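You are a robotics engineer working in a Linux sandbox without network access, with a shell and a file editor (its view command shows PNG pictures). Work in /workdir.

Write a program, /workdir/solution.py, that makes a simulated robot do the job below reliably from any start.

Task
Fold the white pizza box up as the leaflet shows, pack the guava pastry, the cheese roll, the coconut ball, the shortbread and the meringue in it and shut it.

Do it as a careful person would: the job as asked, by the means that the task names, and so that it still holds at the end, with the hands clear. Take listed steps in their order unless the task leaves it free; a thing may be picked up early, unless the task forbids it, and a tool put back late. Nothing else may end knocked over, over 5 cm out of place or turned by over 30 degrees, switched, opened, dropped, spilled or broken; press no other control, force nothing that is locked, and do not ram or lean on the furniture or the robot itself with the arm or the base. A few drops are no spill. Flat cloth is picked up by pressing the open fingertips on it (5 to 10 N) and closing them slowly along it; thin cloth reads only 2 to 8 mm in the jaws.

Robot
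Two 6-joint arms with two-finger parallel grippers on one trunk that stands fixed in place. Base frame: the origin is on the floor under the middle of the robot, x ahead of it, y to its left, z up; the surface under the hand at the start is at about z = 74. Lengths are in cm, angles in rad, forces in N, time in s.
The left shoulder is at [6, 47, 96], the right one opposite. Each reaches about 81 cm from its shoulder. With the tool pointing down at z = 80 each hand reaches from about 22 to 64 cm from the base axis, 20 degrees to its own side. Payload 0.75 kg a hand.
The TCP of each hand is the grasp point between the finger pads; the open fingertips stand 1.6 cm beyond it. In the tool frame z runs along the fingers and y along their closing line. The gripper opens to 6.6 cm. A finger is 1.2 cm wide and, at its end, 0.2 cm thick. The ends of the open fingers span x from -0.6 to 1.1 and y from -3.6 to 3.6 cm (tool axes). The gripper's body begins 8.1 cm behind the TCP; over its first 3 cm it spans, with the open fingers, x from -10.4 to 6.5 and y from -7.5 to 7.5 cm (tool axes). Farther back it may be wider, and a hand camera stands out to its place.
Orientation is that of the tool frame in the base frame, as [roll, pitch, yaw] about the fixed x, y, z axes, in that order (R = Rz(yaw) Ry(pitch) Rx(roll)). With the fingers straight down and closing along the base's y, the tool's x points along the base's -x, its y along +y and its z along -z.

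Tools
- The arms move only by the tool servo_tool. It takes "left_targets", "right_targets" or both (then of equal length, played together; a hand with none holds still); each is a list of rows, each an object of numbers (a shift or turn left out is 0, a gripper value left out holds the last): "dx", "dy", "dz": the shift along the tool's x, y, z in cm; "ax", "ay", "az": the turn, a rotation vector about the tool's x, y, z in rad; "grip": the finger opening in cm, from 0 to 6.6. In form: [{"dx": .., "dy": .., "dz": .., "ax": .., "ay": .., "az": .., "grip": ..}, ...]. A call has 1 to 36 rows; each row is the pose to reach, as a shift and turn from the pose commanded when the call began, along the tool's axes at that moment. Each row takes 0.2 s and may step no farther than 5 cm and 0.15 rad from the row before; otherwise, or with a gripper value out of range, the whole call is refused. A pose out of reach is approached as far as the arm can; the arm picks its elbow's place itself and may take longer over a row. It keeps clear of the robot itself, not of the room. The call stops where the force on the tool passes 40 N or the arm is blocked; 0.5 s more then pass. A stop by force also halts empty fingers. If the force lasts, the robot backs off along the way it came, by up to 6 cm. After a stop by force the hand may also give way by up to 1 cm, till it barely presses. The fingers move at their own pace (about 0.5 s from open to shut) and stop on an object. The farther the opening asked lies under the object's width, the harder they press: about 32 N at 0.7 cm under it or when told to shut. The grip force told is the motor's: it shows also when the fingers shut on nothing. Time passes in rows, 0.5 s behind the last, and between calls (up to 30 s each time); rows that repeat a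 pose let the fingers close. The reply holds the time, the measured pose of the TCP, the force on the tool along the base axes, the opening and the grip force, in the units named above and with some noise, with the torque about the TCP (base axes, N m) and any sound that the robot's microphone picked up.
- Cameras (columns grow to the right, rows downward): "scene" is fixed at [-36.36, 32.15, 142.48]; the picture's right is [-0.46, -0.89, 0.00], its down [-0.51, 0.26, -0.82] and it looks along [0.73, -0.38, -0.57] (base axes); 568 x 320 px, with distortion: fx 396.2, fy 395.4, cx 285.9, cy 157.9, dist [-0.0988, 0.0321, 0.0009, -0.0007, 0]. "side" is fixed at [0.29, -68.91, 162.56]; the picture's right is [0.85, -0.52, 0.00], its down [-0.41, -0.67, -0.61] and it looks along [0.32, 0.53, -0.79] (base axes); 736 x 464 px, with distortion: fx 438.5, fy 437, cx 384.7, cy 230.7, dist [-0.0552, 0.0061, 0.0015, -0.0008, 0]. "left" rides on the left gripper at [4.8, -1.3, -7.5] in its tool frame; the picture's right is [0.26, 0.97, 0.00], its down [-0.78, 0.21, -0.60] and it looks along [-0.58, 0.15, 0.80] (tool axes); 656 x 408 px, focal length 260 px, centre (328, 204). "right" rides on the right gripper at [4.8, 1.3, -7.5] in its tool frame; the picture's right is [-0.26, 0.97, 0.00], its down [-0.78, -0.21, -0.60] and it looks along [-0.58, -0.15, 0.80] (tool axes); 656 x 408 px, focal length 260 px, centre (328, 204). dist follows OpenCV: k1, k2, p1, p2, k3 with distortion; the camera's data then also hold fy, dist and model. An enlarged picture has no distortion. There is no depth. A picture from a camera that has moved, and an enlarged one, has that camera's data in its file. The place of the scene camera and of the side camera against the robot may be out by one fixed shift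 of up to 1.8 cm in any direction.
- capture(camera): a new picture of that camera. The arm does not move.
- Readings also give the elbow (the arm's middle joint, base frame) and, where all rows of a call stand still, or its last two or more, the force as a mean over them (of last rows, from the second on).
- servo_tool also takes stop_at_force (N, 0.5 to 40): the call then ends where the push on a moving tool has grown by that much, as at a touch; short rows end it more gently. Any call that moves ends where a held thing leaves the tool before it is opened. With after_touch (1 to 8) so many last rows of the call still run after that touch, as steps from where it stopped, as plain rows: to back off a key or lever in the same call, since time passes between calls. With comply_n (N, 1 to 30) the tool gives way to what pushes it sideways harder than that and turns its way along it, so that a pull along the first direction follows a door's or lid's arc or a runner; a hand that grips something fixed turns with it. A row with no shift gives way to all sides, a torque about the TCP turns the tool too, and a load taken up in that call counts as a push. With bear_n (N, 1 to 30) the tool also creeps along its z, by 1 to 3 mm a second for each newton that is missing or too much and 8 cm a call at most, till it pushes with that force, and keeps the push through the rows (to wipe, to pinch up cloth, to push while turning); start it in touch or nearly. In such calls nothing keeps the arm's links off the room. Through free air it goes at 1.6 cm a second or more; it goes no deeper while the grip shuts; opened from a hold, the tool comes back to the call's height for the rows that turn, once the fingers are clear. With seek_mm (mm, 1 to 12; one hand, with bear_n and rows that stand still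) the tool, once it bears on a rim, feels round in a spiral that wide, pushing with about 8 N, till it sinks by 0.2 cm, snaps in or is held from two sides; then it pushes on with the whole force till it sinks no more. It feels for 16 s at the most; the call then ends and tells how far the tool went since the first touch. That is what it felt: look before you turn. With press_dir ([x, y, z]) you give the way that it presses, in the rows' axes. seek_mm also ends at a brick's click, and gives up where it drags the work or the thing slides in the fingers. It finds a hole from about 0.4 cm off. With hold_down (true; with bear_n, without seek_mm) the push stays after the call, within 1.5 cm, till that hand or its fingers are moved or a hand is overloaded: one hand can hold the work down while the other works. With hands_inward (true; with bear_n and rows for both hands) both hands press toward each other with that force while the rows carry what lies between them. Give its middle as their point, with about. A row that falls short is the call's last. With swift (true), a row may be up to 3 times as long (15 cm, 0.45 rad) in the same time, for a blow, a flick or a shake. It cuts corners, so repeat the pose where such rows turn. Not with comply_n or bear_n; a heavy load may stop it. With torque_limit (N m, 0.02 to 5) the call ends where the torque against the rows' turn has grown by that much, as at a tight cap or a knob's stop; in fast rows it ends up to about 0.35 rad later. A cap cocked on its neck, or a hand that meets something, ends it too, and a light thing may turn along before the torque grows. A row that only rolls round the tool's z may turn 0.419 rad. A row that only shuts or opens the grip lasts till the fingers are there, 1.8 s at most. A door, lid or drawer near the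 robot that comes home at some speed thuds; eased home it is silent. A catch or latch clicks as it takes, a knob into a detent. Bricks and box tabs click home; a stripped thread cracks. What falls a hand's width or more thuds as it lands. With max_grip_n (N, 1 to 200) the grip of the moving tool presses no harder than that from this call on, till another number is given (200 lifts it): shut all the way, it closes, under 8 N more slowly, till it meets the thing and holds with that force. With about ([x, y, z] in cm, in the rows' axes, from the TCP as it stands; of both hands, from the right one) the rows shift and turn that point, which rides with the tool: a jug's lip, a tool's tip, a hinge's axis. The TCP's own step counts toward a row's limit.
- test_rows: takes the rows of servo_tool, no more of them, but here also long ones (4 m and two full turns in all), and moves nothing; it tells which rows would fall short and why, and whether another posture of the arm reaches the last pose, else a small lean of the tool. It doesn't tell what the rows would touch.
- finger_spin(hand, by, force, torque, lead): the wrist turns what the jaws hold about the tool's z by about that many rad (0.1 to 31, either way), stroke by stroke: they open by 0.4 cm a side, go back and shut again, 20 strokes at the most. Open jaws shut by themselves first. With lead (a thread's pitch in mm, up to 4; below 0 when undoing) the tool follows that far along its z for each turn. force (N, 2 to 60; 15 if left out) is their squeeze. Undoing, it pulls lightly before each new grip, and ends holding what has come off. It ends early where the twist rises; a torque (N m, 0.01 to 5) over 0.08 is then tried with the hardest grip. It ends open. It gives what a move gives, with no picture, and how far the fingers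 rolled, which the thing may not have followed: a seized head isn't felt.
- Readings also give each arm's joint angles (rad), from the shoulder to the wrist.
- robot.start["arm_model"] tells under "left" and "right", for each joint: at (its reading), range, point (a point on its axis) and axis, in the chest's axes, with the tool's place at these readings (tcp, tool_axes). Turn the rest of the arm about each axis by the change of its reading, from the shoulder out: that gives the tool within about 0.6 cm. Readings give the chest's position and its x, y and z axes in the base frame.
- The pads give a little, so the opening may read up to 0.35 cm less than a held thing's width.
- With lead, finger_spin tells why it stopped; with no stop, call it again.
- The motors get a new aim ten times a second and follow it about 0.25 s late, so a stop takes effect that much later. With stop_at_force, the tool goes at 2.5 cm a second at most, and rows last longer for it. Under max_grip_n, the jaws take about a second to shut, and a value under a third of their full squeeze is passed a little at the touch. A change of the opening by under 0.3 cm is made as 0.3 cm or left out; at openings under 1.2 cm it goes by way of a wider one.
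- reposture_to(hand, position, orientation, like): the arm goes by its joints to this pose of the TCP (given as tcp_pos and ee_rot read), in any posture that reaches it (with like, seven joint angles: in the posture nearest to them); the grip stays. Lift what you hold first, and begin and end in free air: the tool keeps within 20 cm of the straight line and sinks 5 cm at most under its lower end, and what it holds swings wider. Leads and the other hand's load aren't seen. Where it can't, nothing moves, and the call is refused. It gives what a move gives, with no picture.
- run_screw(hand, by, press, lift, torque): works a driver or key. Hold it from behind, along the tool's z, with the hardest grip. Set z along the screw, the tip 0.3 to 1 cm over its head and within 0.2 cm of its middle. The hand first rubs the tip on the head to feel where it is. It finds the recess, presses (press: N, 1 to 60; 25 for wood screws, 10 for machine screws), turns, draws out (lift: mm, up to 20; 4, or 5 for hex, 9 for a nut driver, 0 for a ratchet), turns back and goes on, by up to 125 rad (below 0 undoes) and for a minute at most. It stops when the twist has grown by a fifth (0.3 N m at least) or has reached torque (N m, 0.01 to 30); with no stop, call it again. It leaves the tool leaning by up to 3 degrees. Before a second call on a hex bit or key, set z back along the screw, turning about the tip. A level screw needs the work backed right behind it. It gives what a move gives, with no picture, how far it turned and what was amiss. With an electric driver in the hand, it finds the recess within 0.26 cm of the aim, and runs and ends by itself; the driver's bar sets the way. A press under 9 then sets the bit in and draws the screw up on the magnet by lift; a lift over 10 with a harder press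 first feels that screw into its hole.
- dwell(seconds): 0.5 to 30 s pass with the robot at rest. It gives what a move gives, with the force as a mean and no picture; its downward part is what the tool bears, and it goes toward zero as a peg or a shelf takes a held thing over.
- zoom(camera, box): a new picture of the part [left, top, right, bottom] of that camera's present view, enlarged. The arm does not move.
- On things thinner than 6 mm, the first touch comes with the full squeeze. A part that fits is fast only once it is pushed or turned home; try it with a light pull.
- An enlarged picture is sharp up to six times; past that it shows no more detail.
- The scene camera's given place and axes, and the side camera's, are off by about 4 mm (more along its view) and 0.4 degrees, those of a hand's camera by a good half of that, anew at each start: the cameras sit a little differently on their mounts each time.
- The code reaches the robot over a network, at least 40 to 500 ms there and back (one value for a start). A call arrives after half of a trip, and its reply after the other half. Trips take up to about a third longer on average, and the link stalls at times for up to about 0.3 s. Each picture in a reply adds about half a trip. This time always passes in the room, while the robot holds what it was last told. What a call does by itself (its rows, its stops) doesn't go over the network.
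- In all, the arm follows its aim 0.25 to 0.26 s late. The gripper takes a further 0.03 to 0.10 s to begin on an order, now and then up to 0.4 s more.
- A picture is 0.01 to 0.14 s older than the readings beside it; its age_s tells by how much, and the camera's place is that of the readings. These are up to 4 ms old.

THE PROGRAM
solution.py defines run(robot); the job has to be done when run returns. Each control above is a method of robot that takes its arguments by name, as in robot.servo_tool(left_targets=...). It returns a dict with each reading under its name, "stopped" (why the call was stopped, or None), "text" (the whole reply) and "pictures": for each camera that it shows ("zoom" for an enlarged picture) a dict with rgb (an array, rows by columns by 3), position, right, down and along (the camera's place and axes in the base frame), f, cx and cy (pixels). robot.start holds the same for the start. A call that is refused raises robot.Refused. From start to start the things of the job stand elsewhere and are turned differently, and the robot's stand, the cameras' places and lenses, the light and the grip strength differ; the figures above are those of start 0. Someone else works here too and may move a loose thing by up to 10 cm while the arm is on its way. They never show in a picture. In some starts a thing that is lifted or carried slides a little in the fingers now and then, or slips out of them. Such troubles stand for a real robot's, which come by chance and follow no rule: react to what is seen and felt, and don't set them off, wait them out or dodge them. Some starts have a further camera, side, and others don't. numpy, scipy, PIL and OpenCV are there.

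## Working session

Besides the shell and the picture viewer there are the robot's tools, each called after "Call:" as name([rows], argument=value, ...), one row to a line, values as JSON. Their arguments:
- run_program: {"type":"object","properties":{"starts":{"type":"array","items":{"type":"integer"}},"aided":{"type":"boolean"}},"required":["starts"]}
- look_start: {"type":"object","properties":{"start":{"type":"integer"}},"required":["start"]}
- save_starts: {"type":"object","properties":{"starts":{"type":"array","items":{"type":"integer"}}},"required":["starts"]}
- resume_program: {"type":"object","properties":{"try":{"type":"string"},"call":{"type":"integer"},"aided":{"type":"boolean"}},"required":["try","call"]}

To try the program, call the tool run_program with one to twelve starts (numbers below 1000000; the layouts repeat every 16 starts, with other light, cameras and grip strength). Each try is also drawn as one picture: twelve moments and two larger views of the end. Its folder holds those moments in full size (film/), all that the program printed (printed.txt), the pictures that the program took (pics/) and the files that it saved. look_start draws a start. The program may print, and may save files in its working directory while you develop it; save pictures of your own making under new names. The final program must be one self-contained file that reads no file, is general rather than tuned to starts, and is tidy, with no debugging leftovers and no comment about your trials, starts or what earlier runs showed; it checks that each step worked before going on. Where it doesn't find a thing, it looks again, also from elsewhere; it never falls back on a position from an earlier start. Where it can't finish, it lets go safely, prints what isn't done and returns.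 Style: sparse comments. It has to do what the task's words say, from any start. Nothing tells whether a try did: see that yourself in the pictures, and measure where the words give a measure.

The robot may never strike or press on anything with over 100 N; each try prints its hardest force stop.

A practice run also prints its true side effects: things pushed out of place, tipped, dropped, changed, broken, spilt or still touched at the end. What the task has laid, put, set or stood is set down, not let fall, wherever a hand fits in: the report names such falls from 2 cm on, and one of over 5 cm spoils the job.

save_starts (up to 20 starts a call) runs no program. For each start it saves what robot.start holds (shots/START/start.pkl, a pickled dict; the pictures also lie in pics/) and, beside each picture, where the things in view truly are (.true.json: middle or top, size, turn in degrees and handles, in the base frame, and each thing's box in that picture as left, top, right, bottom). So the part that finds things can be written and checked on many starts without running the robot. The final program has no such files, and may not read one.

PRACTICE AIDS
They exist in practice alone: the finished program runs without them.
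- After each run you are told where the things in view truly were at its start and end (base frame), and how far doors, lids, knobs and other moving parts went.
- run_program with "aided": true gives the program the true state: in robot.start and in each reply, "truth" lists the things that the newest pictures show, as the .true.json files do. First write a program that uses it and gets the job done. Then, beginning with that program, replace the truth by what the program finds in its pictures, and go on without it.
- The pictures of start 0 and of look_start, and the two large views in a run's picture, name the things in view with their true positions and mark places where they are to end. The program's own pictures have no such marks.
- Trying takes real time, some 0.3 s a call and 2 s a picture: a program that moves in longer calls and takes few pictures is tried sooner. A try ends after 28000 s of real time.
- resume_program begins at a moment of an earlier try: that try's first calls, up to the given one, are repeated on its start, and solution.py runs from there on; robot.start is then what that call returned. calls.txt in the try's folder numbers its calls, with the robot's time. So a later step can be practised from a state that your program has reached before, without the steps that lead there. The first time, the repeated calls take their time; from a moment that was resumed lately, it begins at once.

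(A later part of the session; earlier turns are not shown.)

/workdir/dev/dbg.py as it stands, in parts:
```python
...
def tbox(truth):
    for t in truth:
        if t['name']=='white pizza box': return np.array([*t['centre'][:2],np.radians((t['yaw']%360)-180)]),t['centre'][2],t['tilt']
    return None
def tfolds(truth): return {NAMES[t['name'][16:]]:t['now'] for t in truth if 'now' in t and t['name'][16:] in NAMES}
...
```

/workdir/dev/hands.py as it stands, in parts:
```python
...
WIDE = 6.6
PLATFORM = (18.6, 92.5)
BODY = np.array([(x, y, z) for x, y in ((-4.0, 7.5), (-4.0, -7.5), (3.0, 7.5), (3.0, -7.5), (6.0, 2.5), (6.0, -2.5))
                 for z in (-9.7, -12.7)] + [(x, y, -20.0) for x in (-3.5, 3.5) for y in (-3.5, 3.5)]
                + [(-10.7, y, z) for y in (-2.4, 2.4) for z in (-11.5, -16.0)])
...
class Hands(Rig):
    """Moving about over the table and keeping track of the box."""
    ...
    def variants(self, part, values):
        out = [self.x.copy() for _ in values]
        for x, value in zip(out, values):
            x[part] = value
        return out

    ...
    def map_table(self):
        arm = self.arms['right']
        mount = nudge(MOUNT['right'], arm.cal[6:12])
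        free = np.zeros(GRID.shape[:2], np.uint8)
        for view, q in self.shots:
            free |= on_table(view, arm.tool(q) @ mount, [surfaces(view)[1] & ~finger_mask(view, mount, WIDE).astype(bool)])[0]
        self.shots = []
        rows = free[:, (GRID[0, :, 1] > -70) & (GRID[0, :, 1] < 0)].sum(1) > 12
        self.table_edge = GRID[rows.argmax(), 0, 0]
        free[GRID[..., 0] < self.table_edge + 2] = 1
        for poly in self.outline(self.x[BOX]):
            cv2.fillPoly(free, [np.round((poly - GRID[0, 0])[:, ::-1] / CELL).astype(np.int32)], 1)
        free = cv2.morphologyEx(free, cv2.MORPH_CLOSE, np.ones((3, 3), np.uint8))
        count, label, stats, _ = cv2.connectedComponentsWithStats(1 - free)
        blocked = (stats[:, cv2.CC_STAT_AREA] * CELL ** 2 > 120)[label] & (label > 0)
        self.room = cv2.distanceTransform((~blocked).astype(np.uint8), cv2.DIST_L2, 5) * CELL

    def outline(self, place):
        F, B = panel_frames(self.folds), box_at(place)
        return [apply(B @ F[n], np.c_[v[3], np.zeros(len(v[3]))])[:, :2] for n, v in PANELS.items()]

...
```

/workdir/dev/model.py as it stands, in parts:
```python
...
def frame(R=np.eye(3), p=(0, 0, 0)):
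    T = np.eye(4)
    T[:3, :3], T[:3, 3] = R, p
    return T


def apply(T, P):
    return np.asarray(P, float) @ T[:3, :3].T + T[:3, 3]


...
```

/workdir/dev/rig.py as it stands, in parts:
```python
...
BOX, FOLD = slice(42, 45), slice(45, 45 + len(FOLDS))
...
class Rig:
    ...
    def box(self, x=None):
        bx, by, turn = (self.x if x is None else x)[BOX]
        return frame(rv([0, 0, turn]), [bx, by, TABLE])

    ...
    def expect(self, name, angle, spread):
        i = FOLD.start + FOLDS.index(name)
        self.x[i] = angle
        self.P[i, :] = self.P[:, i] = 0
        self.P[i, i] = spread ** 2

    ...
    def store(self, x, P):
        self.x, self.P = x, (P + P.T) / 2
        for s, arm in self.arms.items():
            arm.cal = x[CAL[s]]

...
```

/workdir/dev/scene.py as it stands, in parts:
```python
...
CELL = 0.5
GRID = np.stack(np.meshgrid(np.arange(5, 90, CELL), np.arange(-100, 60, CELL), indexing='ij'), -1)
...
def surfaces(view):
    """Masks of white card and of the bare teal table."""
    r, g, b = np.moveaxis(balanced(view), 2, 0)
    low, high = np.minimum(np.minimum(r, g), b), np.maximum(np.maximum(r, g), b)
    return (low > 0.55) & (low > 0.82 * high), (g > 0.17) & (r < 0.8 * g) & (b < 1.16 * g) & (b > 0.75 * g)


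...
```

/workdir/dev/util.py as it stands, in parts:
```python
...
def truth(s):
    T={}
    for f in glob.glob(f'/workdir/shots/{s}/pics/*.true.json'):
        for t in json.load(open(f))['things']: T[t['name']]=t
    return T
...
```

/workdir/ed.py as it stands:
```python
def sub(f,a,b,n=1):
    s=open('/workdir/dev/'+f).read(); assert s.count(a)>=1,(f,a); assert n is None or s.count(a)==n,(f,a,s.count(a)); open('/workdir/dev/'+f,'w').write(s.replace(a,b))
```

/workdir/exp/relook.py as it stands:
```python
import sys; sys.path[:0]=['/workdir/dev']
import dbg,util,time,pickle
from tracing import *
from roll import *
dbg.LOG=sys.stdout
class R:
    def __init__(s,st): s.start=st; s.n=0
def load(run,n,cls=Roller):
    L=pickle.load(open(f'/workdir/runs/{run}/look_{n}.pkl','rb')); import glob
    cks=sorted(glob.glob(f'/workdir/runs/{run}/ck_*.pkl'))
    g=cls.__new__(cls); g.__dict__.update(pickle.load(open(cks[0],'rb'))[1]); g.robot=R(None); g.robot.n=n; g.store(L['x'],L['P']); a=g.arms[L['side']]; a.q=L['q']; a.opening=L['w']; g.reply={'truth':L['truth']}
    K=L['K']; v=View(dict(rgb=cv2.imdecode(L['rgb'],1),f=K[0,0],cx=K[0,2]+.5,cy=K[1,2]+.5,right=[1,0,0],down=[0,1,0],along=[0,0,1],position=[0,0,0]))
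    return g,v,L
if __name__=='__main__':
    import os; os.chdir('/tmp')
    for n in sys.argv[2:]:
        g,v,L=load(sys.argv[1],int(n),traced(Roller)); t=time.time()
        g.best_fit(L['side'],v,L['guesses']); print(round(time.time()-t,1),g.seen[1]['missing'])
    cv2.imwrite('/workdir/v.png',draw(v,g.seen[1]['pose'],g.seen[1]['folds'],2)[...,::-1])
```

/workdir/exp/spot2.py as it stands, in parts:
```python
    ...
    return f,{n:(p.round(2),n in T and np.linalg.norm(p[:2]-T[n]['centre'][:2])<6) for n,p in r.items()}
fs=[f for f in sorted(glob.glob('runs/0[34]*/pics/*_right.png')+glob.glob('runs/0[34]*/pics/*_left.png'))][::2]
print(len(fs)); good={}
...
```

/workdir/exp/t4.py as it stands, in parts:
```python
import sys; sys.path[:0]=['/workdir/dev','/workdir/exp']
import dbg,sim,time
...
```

View /workdir/v.png

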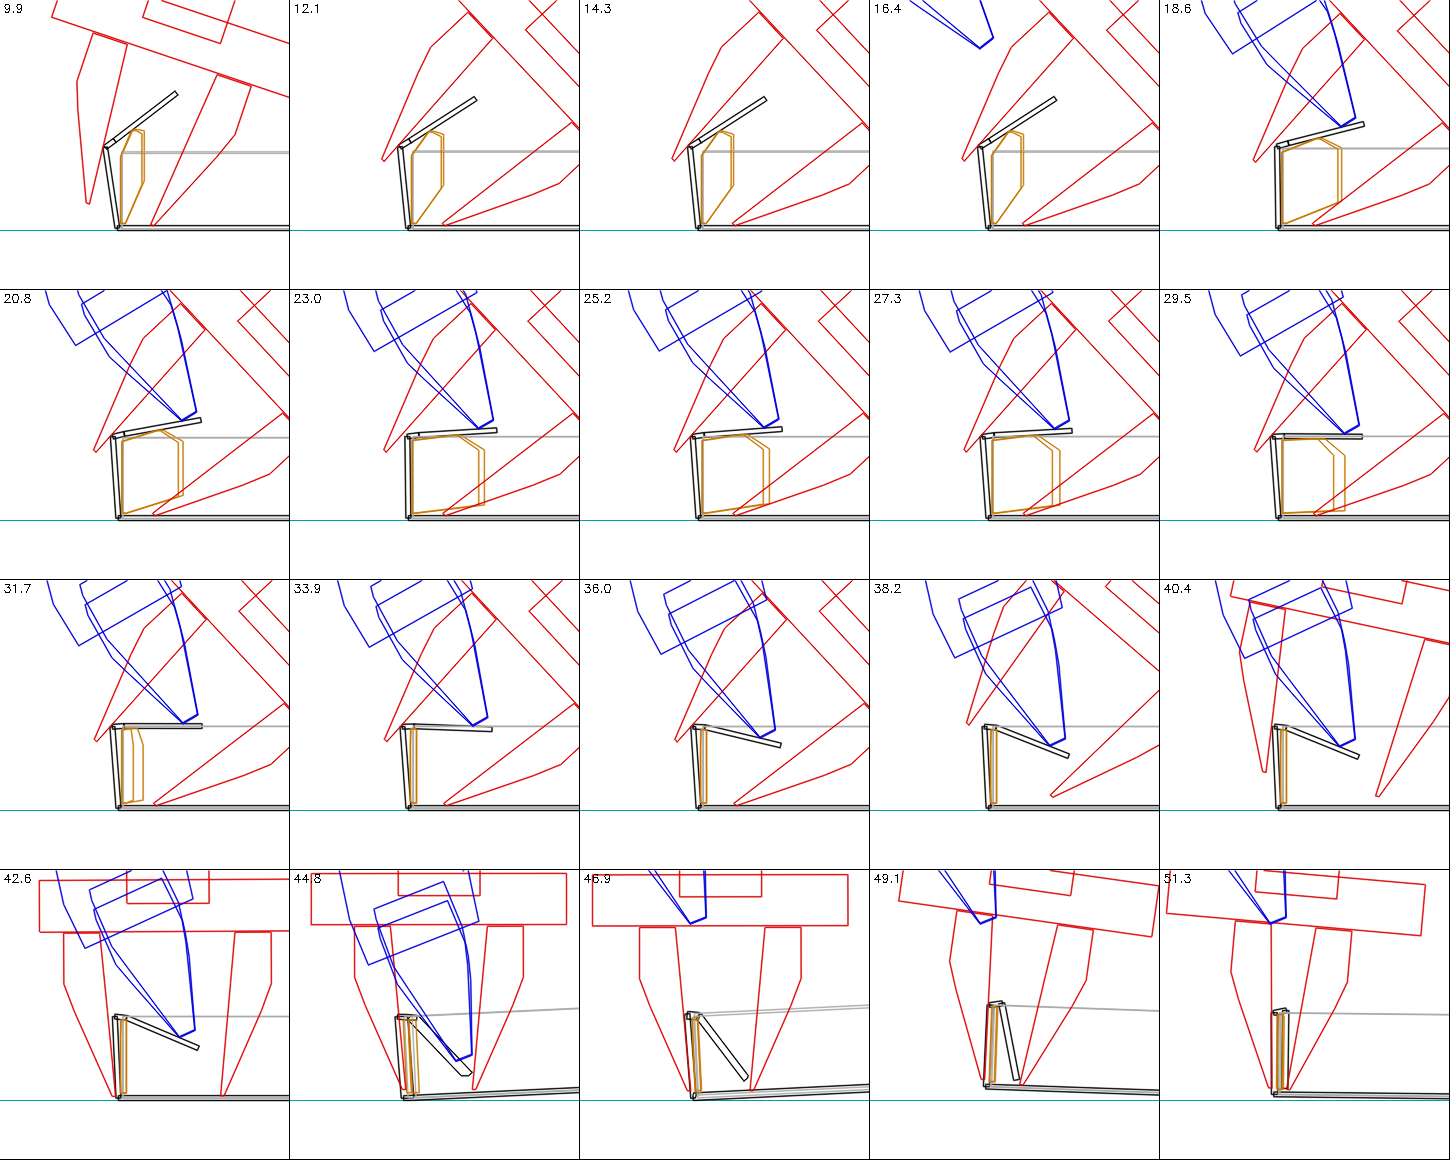

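```bash
cd /workdir; python3 exp/t14.py "mu=.5,top=0,inner=74,strength={'inner':.85},front=38" "g.roll_in(); s.film(np.linspace(s.T0+3,s.d.time-8,20),centre=(0,8,5),scale=17,size=290,cols=5)" | sed -E 's/ bear.=[0-9]*//g' | cut -c1-200
```

```text
raised    #4 t9 r (3.9 10.6 0.7) (3.9 8.1 0.3) e(-0.1 0.2 -0.0) F(11 16 15) w2.53/0 box(35.0 -21.0 0.0 0.0 0.0) front=84 inner=62 side+=63 side-=65 fear+=91 fear-=90
tilted    #5 t12 r (3.9 11.4 4.1) (3.9 8.0 0.4) e(-0.1 0.0 -0.0) F(3 7 25) w5.03/0 box(35.0 -21.2 0.0 0.0 0.0) front=86 inner=65 side+=64 side-=65 fear+=96 fear-=95
near      #6 t16 l (-5.6 11.9 12.4) (-5.6 11.9 12.4) e(-0.1 0.0 -0.2) F(3 -3 6) w-0.00/0 box(35.0 -21.2 0.0 0.0 0.0) front=86 inner=65 side+=64 side-=65 fear+=96 fear-=95
poke 85   #7 t19 l (-5.7 5.9 7.0) (-5.7 5.9 7.0) e(-0.2 -0.3 0.5) F(-6 20 6) w-0.00/0 box(35.0 -21.2 0.0 0.0 0.0) front=92 inner=70 side+=67 side-=68 fear+=108 fear-=107
dither 98 #8 t20 l (-5.6 5.9 6.8) (-5.6 5.9 6.8) e(-0.1 -0.2 0.4) F(5 -16 1) w-0.00/0 box(35.0 -21.2 0.0 0.0 0.0) front=90 top=2 inner=76 side+=69 side-=70 fear+=108 fear-=107
dither 102 #9 t22 l (-5.6 5.9 6.7) (-5.6 5.9 6.7) e(-0.1 -0.2 0.5) F(5 -17 1) w-0.00/0 box(35.0 -21.2 0.0 0.0 0.0) front=90 top=2 inner=77 side+=69 side-=70 fear+=109 fear-=107
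dither 106 #10 t24 l (-5.6 5.8 6.6) (-5.6 5.8 6.6) e(-0.1 -0.2 0.6) F(5 -17 1) w-0.00/0 box(35.0 -21.2 0.0 0.0 0.0) front=90 top=3 inner=78 side+=70 side-=71 fear+=110 fear-=108
dither 110 #11 t25 l (-5.6 5.8 6.5) (-5.6 5.8 6.5) e(-0.1 -0.3 0.6) F(6 -17 2) w-0.01/0 box(35.0 -21.2 0.0 0.0 0.0) front=90 top=3 inner=79 side+=71 side-=72 fear+=111 fear-=109
dither 112 #12 t27 l (-5.6 5.8 6.4) (-5.6 5.8 6.4) e(-0.1 -0.3 0.7) F(6 -18 2) w-0.01/0 box(35.0 -21.2 0.0 0.0 0.0) front=90 top=3 inner=80 side+=71 side-=72 fear+=112 fear-=109
poke 120  #13 t29 l (-5.6 5.4 6.2) (-5.6 5.4 6.2) e(-0.1 -0.8 1.8) F(-8 21 12) w-0.03/0 box(35.0 -21.2 0.0 0.0 0.0) front=94 top=3 inner=81 side+=73 side-=74 fear+=117 fear-=115
dither 108 #14 t30 l (-5.5 5.9 6.4) (-5.5 5.9 6.4) e(-0.0 -0.2 0.5) F(6 -17 1) w-0.00/0 box(35.0 -21.2 0.0 0.0 0.0) front=88 top=3 inner=83 side+=72 side-=73 fear+=110 fear-=106
dither 111 #15 t32 l (-5.5 5.9 6.4) (-5.5 5.9 6.4) e(-0.0 -0.2 0.6) F(6 -18 1) w-0.01/0 box(35.0 -21.2 0.0 0.0 0.0) front=88 top=3 inner=84 side+=73 side-=74 fear+=110 fear-=105
dither 114 #16 t34 l (-5.5 5.8 6.3) (-5.5 5.8 6.3) e(-0.0 -0.2 0.6) F(6 -18 1) w-0.01/0 box(35.0 -21.2 0.0 0.0 0.0) front=88 top=3 inner=84 side+=73 side-=75 fear+=111 fear-=104
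dither 114 #17 t36 l (-5.5 5.8 6.3) (-5.5 5.8 6.3) e(-0.0 -0.2 0.6) F(6 -18 1) w-0.01/0 box(35.0 -21.2 0.0 0.0 0.0) front=88 top=3 inner=85 side+=73 side-=75 fear+=111 fear-=101
poke 120  #18 t37 l (-5.5 5.5 6.0) (-5.5 5.5 6.0) e(-0.0 -0.7 1.6) F(-8 21 11) w-0.03/0 box(35.0 -21.2 0.0 0.0 0.0) front=91 top=4 inner=86 side+=75 side-=77 fear+=116 fear-=106
dither 108 #19 t39 l (-5.6 5.9 6.2) (-5.6 5.9 6.2) e(-0.1 -0.1 0.3) F(6 -19 -1) w-0.00/0 box(35.0 -21.2 0.0 0.0 0.0) front=88 top=4 inner=86 side+=75 side-=77 fear+=105 fear-=89
dither 111 #20 t40 l (-5.6 5.9 6.1) (-5.6 5.9 6.1) e(-0.1 -0.2 0.3) F(6 -20 -1) w-0.00/0 box(35.0 -21.2 0.0 0.0 0.0) front=88 top=4 inner=88 side+=77 side-=77 fear+=96 fear-=89
dither 114 #21 t42 l (-5.7 5.9 5.9) (-5.7 5.9 5.9) e(-0.2 -0.2 0.2) F(6 -20 -1) w-0.00/0 box(35.0 -21.2 0.0 0.0 0.0) front=88 top=5 inner=90 side+=79 side-=79 fear+=89 fear-=89
dither 114 #22 t44 l (-5.7 5.9 5.9) (-5.7 5.9 5.9) e(-0.2 -0.2 0.2) F(6 -20 -1) w-0.00/0 box(35.0 -21.2 0.0 0.0 0.0) front=88 top=5 inner=90 side+=80 side-=80 fear+=89 fear-=89
poke 120  #23 t45 l (-5.6 6.2 4.4) (-5.6 6.2 4.4) e(-0.1 -0.1 0.1) F(-7 21 6) w-0.01/0 box(35.0 -21.2 0.0 0.0 0.0) front=89 top=8 inner=112 side+=82 side-=82 fear+=89 fear-=89
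regrasp   #24 t50 r (3.7 9.6 0.3) (3.7 3.4 0.3) e(-0.3 -0.1 -0.0) F(-1 -1 23) w6.21/3 box(35.0 -21.2 -0.0 0.0 0.0) front=90 top=9 inner=114 side+=82 side-=82 fear+=89 fear-=89
poke 140  #25 t52 l (-5.6 6.3 4.1) (-5.6 6.3 4.1) e(-0.1 -0.4 0.7) F(-8 20 8) w-0.01/0 box(35.0 -21.2 -0.0 0.0 0.0) front=90 top=12 inner=115 side+=82 side-=82 fear+=89 fear-=89
closing   #26 t54 r (4.1 9.8 0.6) (4.1 6.2 0.6) e(0.1 -0.0 -0.0) F(-8 -9 2) w3.55/9 box(35.0 -21.0 -0.3 0.8 5.0) front=89 top=15 inner=119 back=-4 lid=-2 side+=83 side-=83 fear+=89 fear-=89
left off  #27 t55 l (-8.1 10.0 11.3) (-8.1 10.0 11.3) e(-0.0 0.0 0.0) F(5 -15 -2) w0.00/0 box(34.9 -20.9 -0.3 0.9 5.0) front=90 top=14 inner=121 back=-4 lid=-2 side+=84 side-=84 fear+=89 fear-=89
squeeze   #28 t56 r (4.0 9.9 0.9) (4.0 6.5 0.6) e(0.0 0.0 0.1) F(9 10 -3) w3.39/32 box(35.0 -20.9 0.3 0.3 0.0) front=90 top=10 inner=126 side+=84 side-=84 fear+=89 fear-=89
squeeze   #29 t58 r (4.0 9.9 1.4) (4.0 6.6 1.0) e(0.0 0.0 0.4) F(8 9 3) w3.35/32 box(35.0 -20.9 0.3 0.4 2.0) front=90 top=9 inner=128 back=2 side+=84 side-=84 fear+=90 fear-=90
squeeze   #30 t59 r (4.0 9.9 0.6) (4.0 6.6 0.5) e(0.0 0.0 -0.0) F(-9 -10 2) w3.26/32 box(35.0 -20.9 -0.0 0.6 3.0) front=90 top=8 inner=130 back=-4 lid=-2 side+=85 side-=85 fear+=90 fear-=90
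squeeze   #31 t60 r (4.0 9.9 0.9) (4.0 6.7 0.6) e(0.0 0.0 0.1) F(9 10 -3) w3.20/32 box(35.0 -20.9 0.2 0.3 0.0) front=90 top=10 inner=130 side+=85 side-=85 fear+=89 fear-=89
squeeze   #32 t61 r (4.0 10.0 1.4) (4.0 6.8 0.9) e(0.0 0.1 0.4) F(8 9 3) w3.15/32 box(35.0 -20.8 0.3 0.4 2.0) front=90 top=9 inner=131 back=2 side+=85 side-=85 fear+=90 fear-=90
squeeze   #33 t62 r (4.0 9.9 0.6) (4.0 6.9 0.5) e(0.0 -0.0 -0.0) F(-9 -10 2) w3.04/32 box(35.0 -20.9 -0.0 0.6 3.0) front=90 top=10 inner=132 back=-4 lid=-2 side+=86 side-=86 fear+=90 fear-=90
squeeze   #34 t64 r (4.0 9.9 0.9) (4.0 7.0 0.6) e(0.0 0.0 0.1) F(9 10 -3) w2.96/32 box(35.0 -20.9 0.2 0.3 0.0) front=90 top=12 inner=133 side+=86 side-=86 fear+=90 fear-=90
squeeze   #35 t65 r (4.0 10.0 1.3) (4.0 7.1 0.9) e(0.0 0.1 0.4) F(8 9 2) w2.90/32 box(35.0 -20.8 0.3 0.4 2.0) front=90 top=12 inner=134 back=2 side+=86 side-=86 fear+=90 fear-=90
squeeze   #36 t66 r (4.0 9.9 0.6) (4.0 7.1 0.5) e(0.0 -0.0 -0.0) F(-9 -10 2) w2.75/32 box(35.0 -20.9 -0.0 0.6 3.0) front=90 top=14 inner=134 back=-4 lid=-2 side+=86 side-=86 fear+=90 fear-=90
squeeze   #37 t67 r (4.0 9.9 0.8) (4.0 7.3 0.6) e(0.0 0.0 0.1) F(9 10 -3) w2.58/32 box(35.0 -20.9 0.3 0.3 1.0) front=90 top=17 inner=135 side+=87 side-=87 fear+=90 fear-=90
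squeeze   #38 t68 r (4.0 9.9 1.3) (4.0 7.6 0.9) e(0.0 0.1 0.4) F(7 8 1) w2.27/32 box(35.0 -20.9 0.3 0.4 2.0) front=91 top=22 inner=136 back=2 side+=87 side-=87 fear+=90 fear-=90
squeeze   #39 t70 r (4.0 9.5 0.5) (4.0 8.1 0.5) e(0.0 -0.0 -0.0) F(-9 -10 2) w1.43/8 box(35.0 -21.3 0.4 0.4 2.0) front=91 top=41 inner=130 back=-2 side+=88 side-=88 fear+=90 fear-=90
squeezed  #40 t71 r (4.0 10.0 0.8) (4.0 9.2 0.7) e(0.0 0.0 0.1) F(9 10 -3) w0.82/32 box(35.1 -20.8 0.6 0.3 1.0) front=91 top=51 inner=128 side+=88 side-=88 fear+=90 fear-=90
eased     #41 t72 r (4.0 10.0 0.7) (4.0 8.6 0.6) e(0.0 -0.0 -0.0) F(-10 -11 2) w1.39/3 box(35.0 -20.9 0.6 0.2 1.0) front=90 top=45 inner=128 side+=88 side-=88 fear+=90 fear-=90
free      #42 t75 r (4.0 12.8 10.5) (4.0 6.2 10.5) e(0.0 0.0 0.2) F(-3 -3 -6) w6.60/0 box(34.9 -22.2 0.2 0.0 0.0) front=39 top=18 inner=71 side+=73 side-=73 fear+=67 fear-=67
```

View /workdir/v.png

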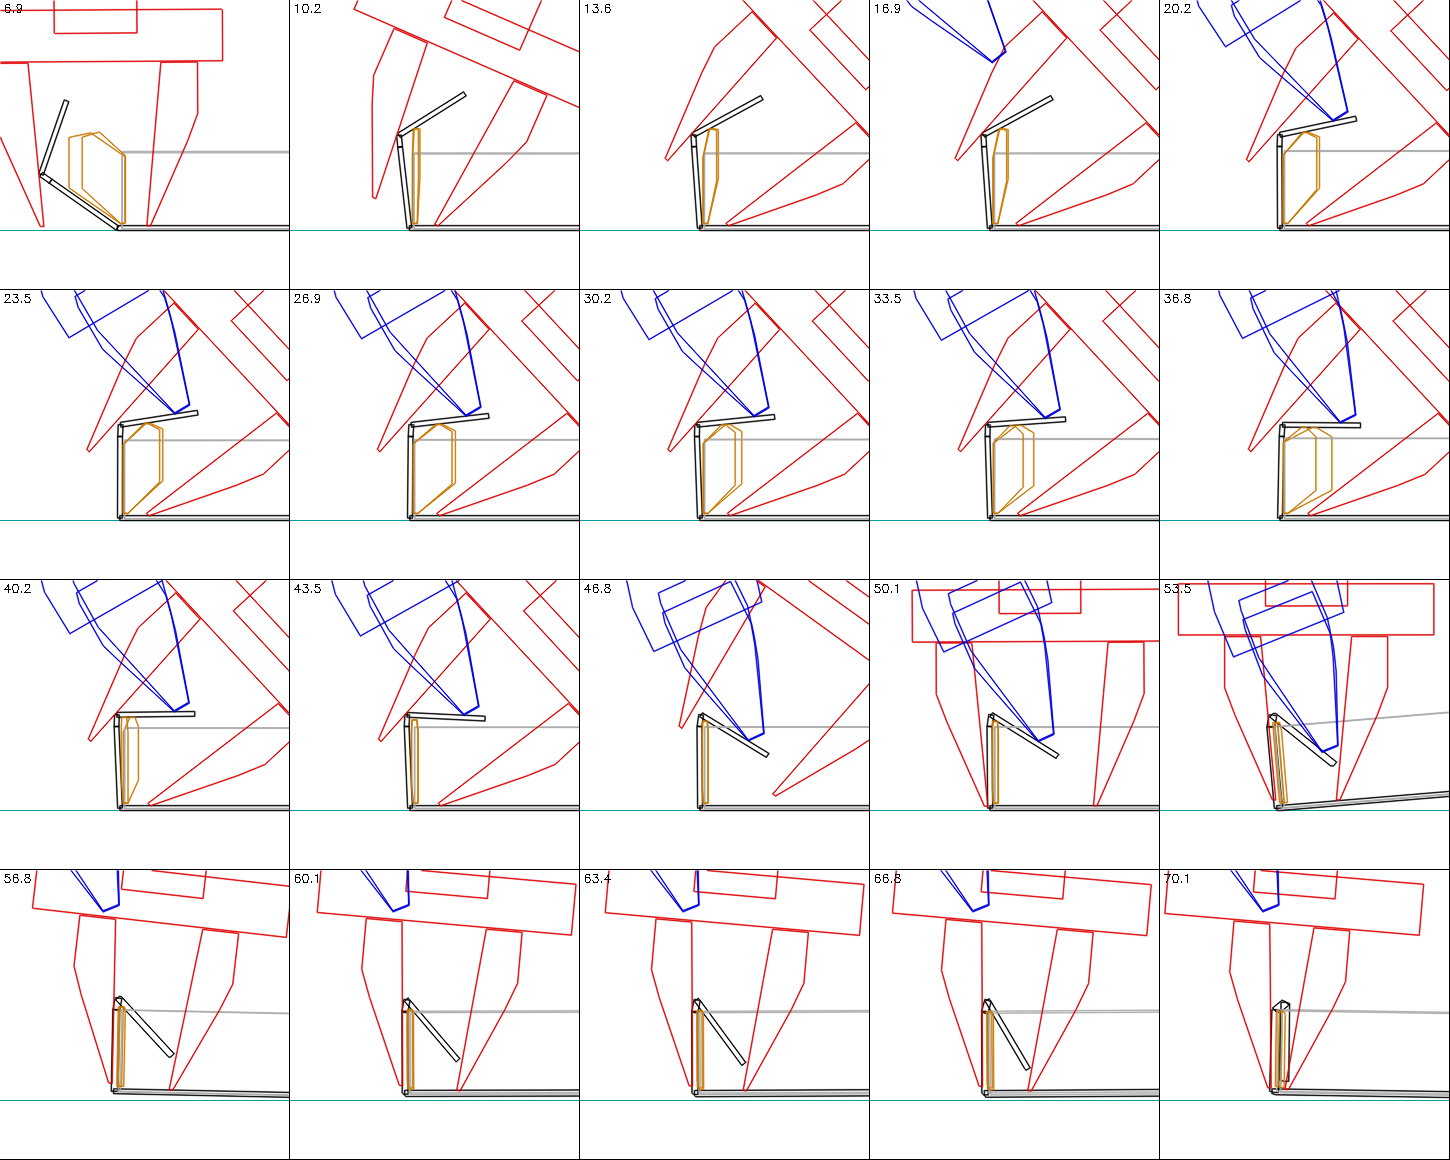

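```bash
cd /workdir; cat dev/util.py | head -30; python3 - <<'E'
import sys; sys.path[:0]=['/workdir/dev']
from dbg import *
import util
for s in range(16):
    tr=util.truth(s); tr=list(tr.values()) if isinstance(tr,dict) else tr
    b=tbox(tr)[0]; B=frame(rv([0,0,b[2]]),[*b[:2],74]); out=f'{s} box {b[:2].round(0)} {np.degrees(b[2]):.0f}'
    for t in tr:
        if 'leaflet' in t['name'] or 'sheet' in t['name']:
            out+=f" | {t['name'][-7:]} {np.round(t['centre'][:2])} in box {apply(inv(B),t['centre'])[:2].round(0)} yaw {t['yaw']:.0f} {t['size'] if s==0 else ''}"
    print(out)
E
```

```text
import json,glob,pickle
import numpy as np, cv2
from PIL import Image
def project(pic,P):
    d=np.asarray(P,float)-np.asarray(pic['position'])
    z=d@np.asarray(pic['along']); z=np.where(z>1e-3,z,1e-3)
    x=d@np.asarray(pic['right'])/z; y=d@np.asarray(pic['down'])/z
    if pic.get('dist') is not None:
        k1,k2,p1,p2,k3=pic['dist']; r=np.minimum(x*x+y*y,2.5); g=1+k1*r+k2*r*r+k3*r**3
        x,y=x*g+2*p1*x*y+p2*(r+2*x*x), y*g+p1*(r+2*y*y)+2*p2*x*y
    return np.stack([pic['cx']+pic['f']*x,pic['cy']+pic.get('fy',pic['f'])*y],-1)
def truth(s):
    T={}
    for f in glob.glob(f'/workdir/shots/{s}/pics/*.true.json'):
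        for t in json.load(open(f))['things']: T[t['name']]=t
    return T
def start(s): return pickle.load(open(f'/workdir/shots/{s}/start.pkl','rb'))
def loadpic(base):
    p=json.load(open(base+'.json')); p={k:(np.array(v) if isinstance(v,list) else v) for k,v in p.items()}
    p['rgb']=np.array(Image.open(base+'.png').convert('RGB')); return p
def boxpose(T):
    b=T['white pizza box']; 
    return np.array(b['centre'][:2]),np.radians(b['yaw']-180)
def rectify(pic,c,th,xr,yr,res,z=74.3,off=-0.5):
    # picture: columns = -Y (box), rows = -X (box)
    X,Y=np.meshgrid(np.arange(xr[1],xr[0],-res),np.arange(yr[1],yr[0],-res),indexing='ij')
    P=np.stack([c[0]+X*np.cos(th)-Y*np.sin(th),c[1]+X*np.sin(th)+Y*np.cos(th),X*0+z],-1)
    uv=(project(pic,P)+off).astype(np.float32)
    return cv2.remap(pic['rgb'],uv[...,0],uv[...,1],cv2.INTER_CUBIC)
0 box [ 35. -22.] -23 | g sheet [35. 25.] in box [-18.  43.] yaw 163 [18.0, 28.0, 0.9]
1 box [ 36. -14.] -11
2 box [ 34. -20.] 7 | g sheet [43. 12.] in box [13. 31.] yaw 67 
3 box [ 34. -25.] 14 | g sheet [45. 17.] in box [21. 38.] yaw -44 
4 box [ 44. -22.] -24 | g sheet [40. 15.] in box [-18.  32.] yaw -170 
5 box [ 38. -28.] 10 | g sheet [40. 12.] in box [ 9. 39.] yaw -169 
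6 box [ 40. -27.] 2
7 box [ 36. -27.] -14 | g sheet [50. 11.] in box [ 5. 40.] yaw -134 
8 box [ 43. -13.] 2
9 box [ 31. -36.] 10 | g sheet [46. 12.] in box [23. 45.] yaw -96 
10 box [ 42. -28.] -12
11 box [ 42. -26.] -12 | g sheet [47. 11.] in box [-3. 38.] yaw -113 
12 box [ 37. -26.] -25
13 box [ 28. -24.] 8 | g sheet [37. 15.] in box [15. 38.] yaw 105  | leaflet [ 62. -31.] in box [ 33. -11.] yaw -84 
14 box [ 37. -30.] 11 | g sheet [51.  3.] in box [20. 29.] yaw 68 
15 box [ 45. -23.] -7 | g sheet [54. 20.] in box [ 4. 44.] yaw -59 
```

```bash
cd /workdir; python3 - <<'E'
import sys,glob,pickle; sys.path[:0]=['/workdir/dev']
from tracing import *
from hands import *
done={}
for r in sorted(glob.glob('runs/0[34]*')):
    s=int(r.split('start')[1])
    cks=sorted(glob.glob(r+'/ck_*.pkl'),key=lambda f:int(f.split('_')[-1][:-4]) if f.split('_')[-1][:-4].isdigit() else 9999)
    for f in cks[:12]:
        try: d=pickle.load(open(f,'rb'))[1]
        except Exception: continue
        if 'room' in d and int(f.split('_')[-1][:-4])<40: done[s]=(r,d); break
ims=[]
for s,(r,d) in sorted(done.items()):
    im=np.dstack([(d['room']>0)*200]*3).astype(np.uint8); g=Hands.__new__(Hands); g.__dict__.update(d)
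    for poly in g.outline(g.x[BOX]): cv2.polylines(im,[np.round((poly-GRID[0,0])[:,::-1]/CELL).astype(np.int32)],True,(255,0,0))
    im=np.ascontiguousarray(im[::-1,::-1]); cv2.putText(im,f'{s} {r[5:8]}',(3,14),0,.5,(0,0,255),1); ims.append(im)
while len(ims)%4: ims.append(ims[0]*0)
cv2.imwrite('v.png',np.vstack([np.hstack(ims[i:i+4]) for i in range(0,len(ims),4)]))
E
```

```text
(no output)
```

View /workdir/v.png

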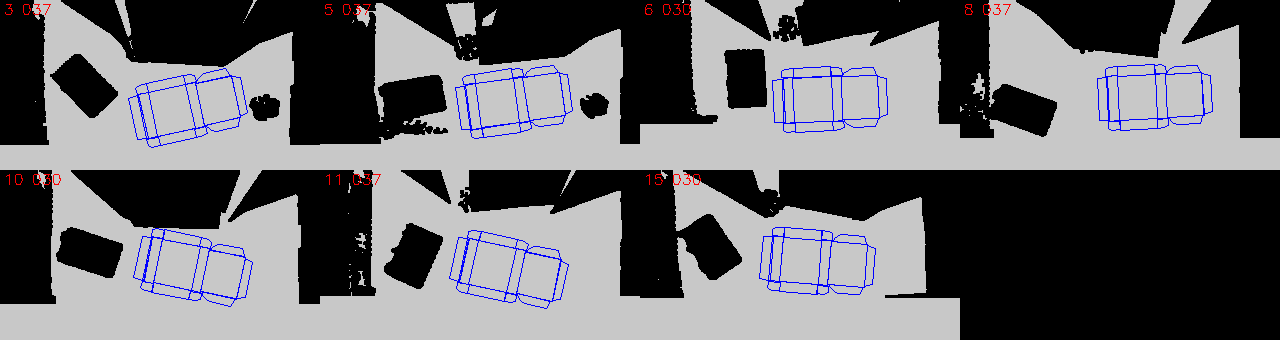

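```bash
cd /workdir; cat > exp/map1.py <<'E'
import sys,glob; sys.path[:0]=['/workdir/dev','/workdir/exp']
from relook import *
ims=[]
for r in sys.argv[1:]:
    ns=sorted(int(f.split('_')[-1][:-4]) for f in glob.glob(f'/workdir/runs/{r}/look_*.pkl'))[:6]
    shots=[]
    for n in ns[1:]:
        g,v,L=load(r,n); shots.append((v,L['q']))
    g.shots=shots; g.map_table()
    im=np.dstack([(g.room>0)*200]*3).astype(np.uint8)
    if hasattr(g,'tall'): im[...,1]=np.where(g.tall>0,np.clip(60+g.tall*5,0,255),im[...,1])
    for poly in g.outline(g.x[BOX]): cv2.polylines(im,[np.round((poly-GRID[0,0])[:,::-1]/CELL).astype(np.int32)],True,(255,0,0))
    im=np.ascontiguousarray(im[::-1,::-1]); cv2.putText(im,r,(3,14),0,.5,(0,0,255),1); ims.append(im)
while len(ims)%4: ims.append(ims[0]*0)
cv2.imwrite('/workdir/v.png',np.vstack([np.hstack(ims[i:i+4]) for i in range(0,len(ims),4)]))
E
python3 - <<'E'
from ed import sub
sub('scene.py',"(r < 0.8 * g)","(r < 0.89 * g)")
sub('hands.py',"""        free = cv2.morphologyEx(free, cv2.MORPH_CLOSE, np.ones((3, 3), np.uint8))
""","""        free = cv2.morphologyEx(free, cv2.MORPH_CLOSE, np.ones((5, 5), np.uint8))
""")
sub('hands.py',"""        self.room = cv2.distanceTransform((~blocked).astype(np.uint8), cv2.DIST_L2, 5) * CELL
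""","""        self.room = cv2.distanceTransform((~blocked).astype(np.uint8), cv2.DIST_L2, 5) * CELL
        P = apply(inv(self.box()), np.dstack([GRID, self.room]))
        leaflet = cv2.dilate((blocked & (P[..., 0] > 15) & (P[..., 1] < 21) & (GRID[..., 1] > -70)).astype(np.uint8), np.ones((3, 3), np.uint8))
        self.tall = np.minimum(cv2.distanceTransform(leaflet, cv2.DIST_L2, 5) * CELL * STEEP, 28)
""")
sub('hands.py',"PLATFORM = (18.6, 92.5)\n","PLATFORM = (18.6, 92.5)\nSTEEP = 2.8\n")
E
for r in runs/0[34]*; do echo -n "$(basename $r):$(ls $r/look_*.pkl 2>/dev/null | sed 's/.*look_//;s/.pkl//' | sort -n | head -1) "; done
```

```text
030_start10:2 030_start11:2 030_start15:2 030_start6:2 031_start8:120 032_start8:44 033_start8:49 034_start8:42 035_start11:2 035_start3:2 035_start5:2 035_start8:2 036_start3: 036_start5: 036_start8: 037_start11:2 037_start3:2 037_start5:2 037_start8:2 038_start3: 039_start2: 039_start3: 039_start5: 039_start8: 040_start15: 040_start18: 040_start2: 040_start6: 040_start8: 041_start2: 041_start5: 041_start6: 041_start8: 042_start21: 042_start3: 042_start5: 042_start8: 043_start21: 043_start5: 044_start14: 044_start2: 044_start21: 044_start3: 044_start5: 044_start8: 045_start14: 045_start2: 045_start21: 045_start3: 045_start5: 045_start8: 046_start3:264 047_start3:346 048_start3:402 049_start3:378 
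```

```bash
cd /workdir; python3 exp/map1.py 030_start{6,10,15} 037_start{3,5,8,11} 2>&1 | tail -3
```

```text
(no output)
```

View /workdir/v.png

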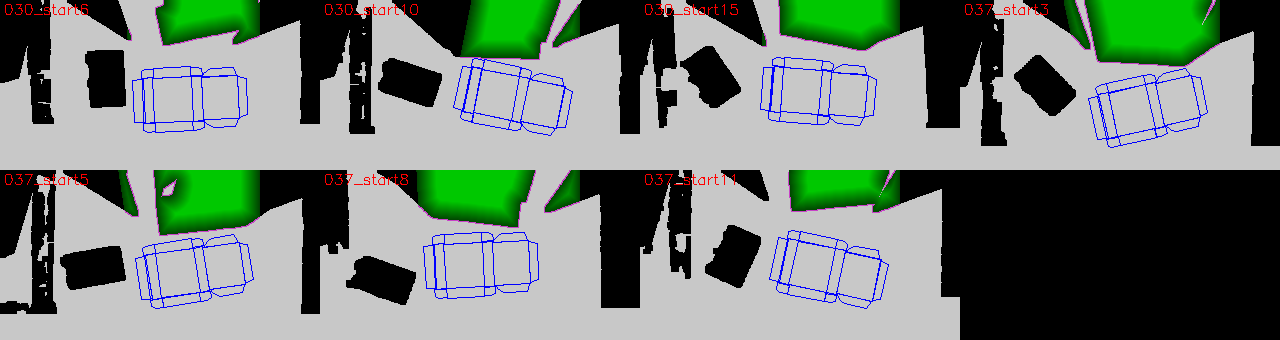

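```bash
cd /tmp; cat > /workdir/exp/ti.py <<'E'
import sys,glob; sys.path[:0]=['/workdir/dev','/workdir/exp']
from relook import *
for r in sys.argv[1:]:
    for n in sorted(int(f.split('_')[-1][:-4]) for f in glob.glob(f'/workdir/runs/{r}/look_*.pkl')):
        g,v,L=load(r,n); tf=tfolds(L['truth'])
        if tf.get('top',0)+tf.get('inner',0)<12 or 'top' not in tf or 'inner' not in tf or n>240: continue
        a=tf['top']+tf['inner']; out=[]
        for t,i in((a,0),(3,a-3)):
            g.store(L['x'].copy(),L['P'].copy()); g.fixed=set(); g.load=None
            g.expect('top',t,6 if t>3 else 2); g.expect('inner',i,6 if i else 2)
            if tf.get('front',0)>5: g.expect('front',tf['front'],5)
            fs=[g.fit(L['side'],v,x,(24,16,10,6,4,3)) for x in g.variants(slice(FOLD.start+1,FOLD.start+3),[(t+k*(t>3),i+k*(i>0)) for k in(-8,0,8)])]
            f=max(filter(None,fs),key=lambda f:f['score']); out.append(f"{f['score']:.0f} n{f['count']} s{f['share']:.2f} ({f['folds']['top']:.0f} {f['folds']['inner']:.0f})")
        print(r,n,L['side'][0],f"true {tf.get('front',0):.0f} {tf['top']:.0f} {tf['inner']:.0f} |",' | '.join(out))
E
python3 /workdir/exp/ti.py 037_start5 037_start3 2>&1 | head -50
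```

```text
037_start5 133 r true -0 3 14 | 116 n134 s0.99 (16 0) | 112 n132 s0.99 (3 15)
037_start5 140 r true -0 5 32 | 92 n126 s0.85 (34 1) | 113 n134 s0.96 (3 33)
037_start5 144 r true 0 6 78 | 110 n161 s0.90 (76 0) | 143 n174 s0.92 (4 78)
037_start5 146 r true 0 6 78 | 107 n161 s0.99 (79 0) | 137 n174 s0.99 (4 79)
037_start5 151 r true 0 5 71 | -81 n86 s0.35 (68 0) | -37 n101 s0.35 (3 81)
037_start5 157 r true -0 3 25 | -417 n50 s0.04 (20 -0) | -419 n49 s0.04 (3 17)
037_start5 159 r true -0 3 25 | 371 n520 s0.95 (25 1) | 373 n520 s0.95 (3 24)
037_start5 161 r true -0 3 25 | 136 n164 s0.98 (26 -0) | 138 n165 s0.96 (3 16)
037_start5 167 r true -0 3 25 | 142 n163 s0.98 (27 -0) | 143 n163 s0.99 (3 34)
037_start5 173 r true -0 3 25 | 81 n137 s0.82 (28 0) | 125 n156 s0.96 (3 15)
037_start5 179 r true -0 3 25 | 144 n165 s0.96 (17 -0) | 144 n165 s0.96 (3 15)
037_start5 185 r true -0 3 25 | 129 n162 s0.96 (17 -0) | 133 n163 s0.96 (3 24)
037_start5 191 r true -0 3 25 | 127 n161 s0.98 (18 -0) | 129 n161 s0.99 (3 16)
037_start5 197 r true -0 3 25 | 95 n146 s0.84 (28 0) | 93 n146 s0.83 (3 17)
037_start3 173 r true -0 16 2 | 91 n124 s0.98 (17 0) | 93 n125 s0.98 (3 17)
037_start3 180 r true -0 27 3 | 72 n120 s0.93 (29 -0) | 44 n109 s0.82 (3 27)
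037_start3 186 r true -0 42 4 | 97 n174 s0.93 (44 1) | 30 n146 s0.81 (2 44)
037_start3 190 r true 0 65 4 | 89 n159 s0.86 (69 -1) | 26 n132 s0.84 (3 70)
037_start3 194 r true 0 75 4 | 120 n166 s0.96 (77 1) | 83 n151 s0.91 (4 81)
037_start3 196 r true 0 75 4 | 127 n164 s1.00 (79 -1) | 109 n158 s1.00 (4 77)
037_start3 203 r true 18 76 4 | 125 n155 s0.93 (82 -1) | 107 n146 s0.93 (3 83)
037_start3 210 r true 36 70 2 | 152 n176 s0.96 (72 0) | 103 n157 s0.73 (3 77)
037_start3 217 r true 61 59 1 | 54 n178 s0.93 (60 -1) | -7 n148 s0.66 (3 65)
037_start3 219 r true 61 59 1 | 78 n155 s0.70 (60 0) | 78 n159 s0.72 (3 63)
037_start3 223 r true 60 59 1 | -9 n114 s0.34 (56 0) | -40 n109 s0.35 (3 58)
037_start3 227 l true 60 59 1 | 209 n373 s0.91 (61 0) | 156 n351 s0.90 (4 56)
037_start3 229 l true 60 59 1 | 113 n159 s0.86 (61 1) | 125 n162 s0.92 (3 68)
037_start3 231 l true 60 59 1 | 242 n331 s0.95 (59 1) | 231 n325 s0.95 (4 54)
037_start3 233 l true 60 59 1 | 209 n298 s0.88 (69 0) | 141 n275 s0.86 (3 66)
037_start3 235 l true 60 59 1 | 278 n334 s1.00 (62 1) | 206 n306 s0.98 (3 66)
037_start3 237 l true 60 59 1 | 204 n283 s0.88 (67 -0) | 169 n273 s0.80 (3 60)
037_start3 240 r true 60 59 1 | 127 n214 s0.92 (59 0) | 121 n207 s0.86 (2 53)
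```

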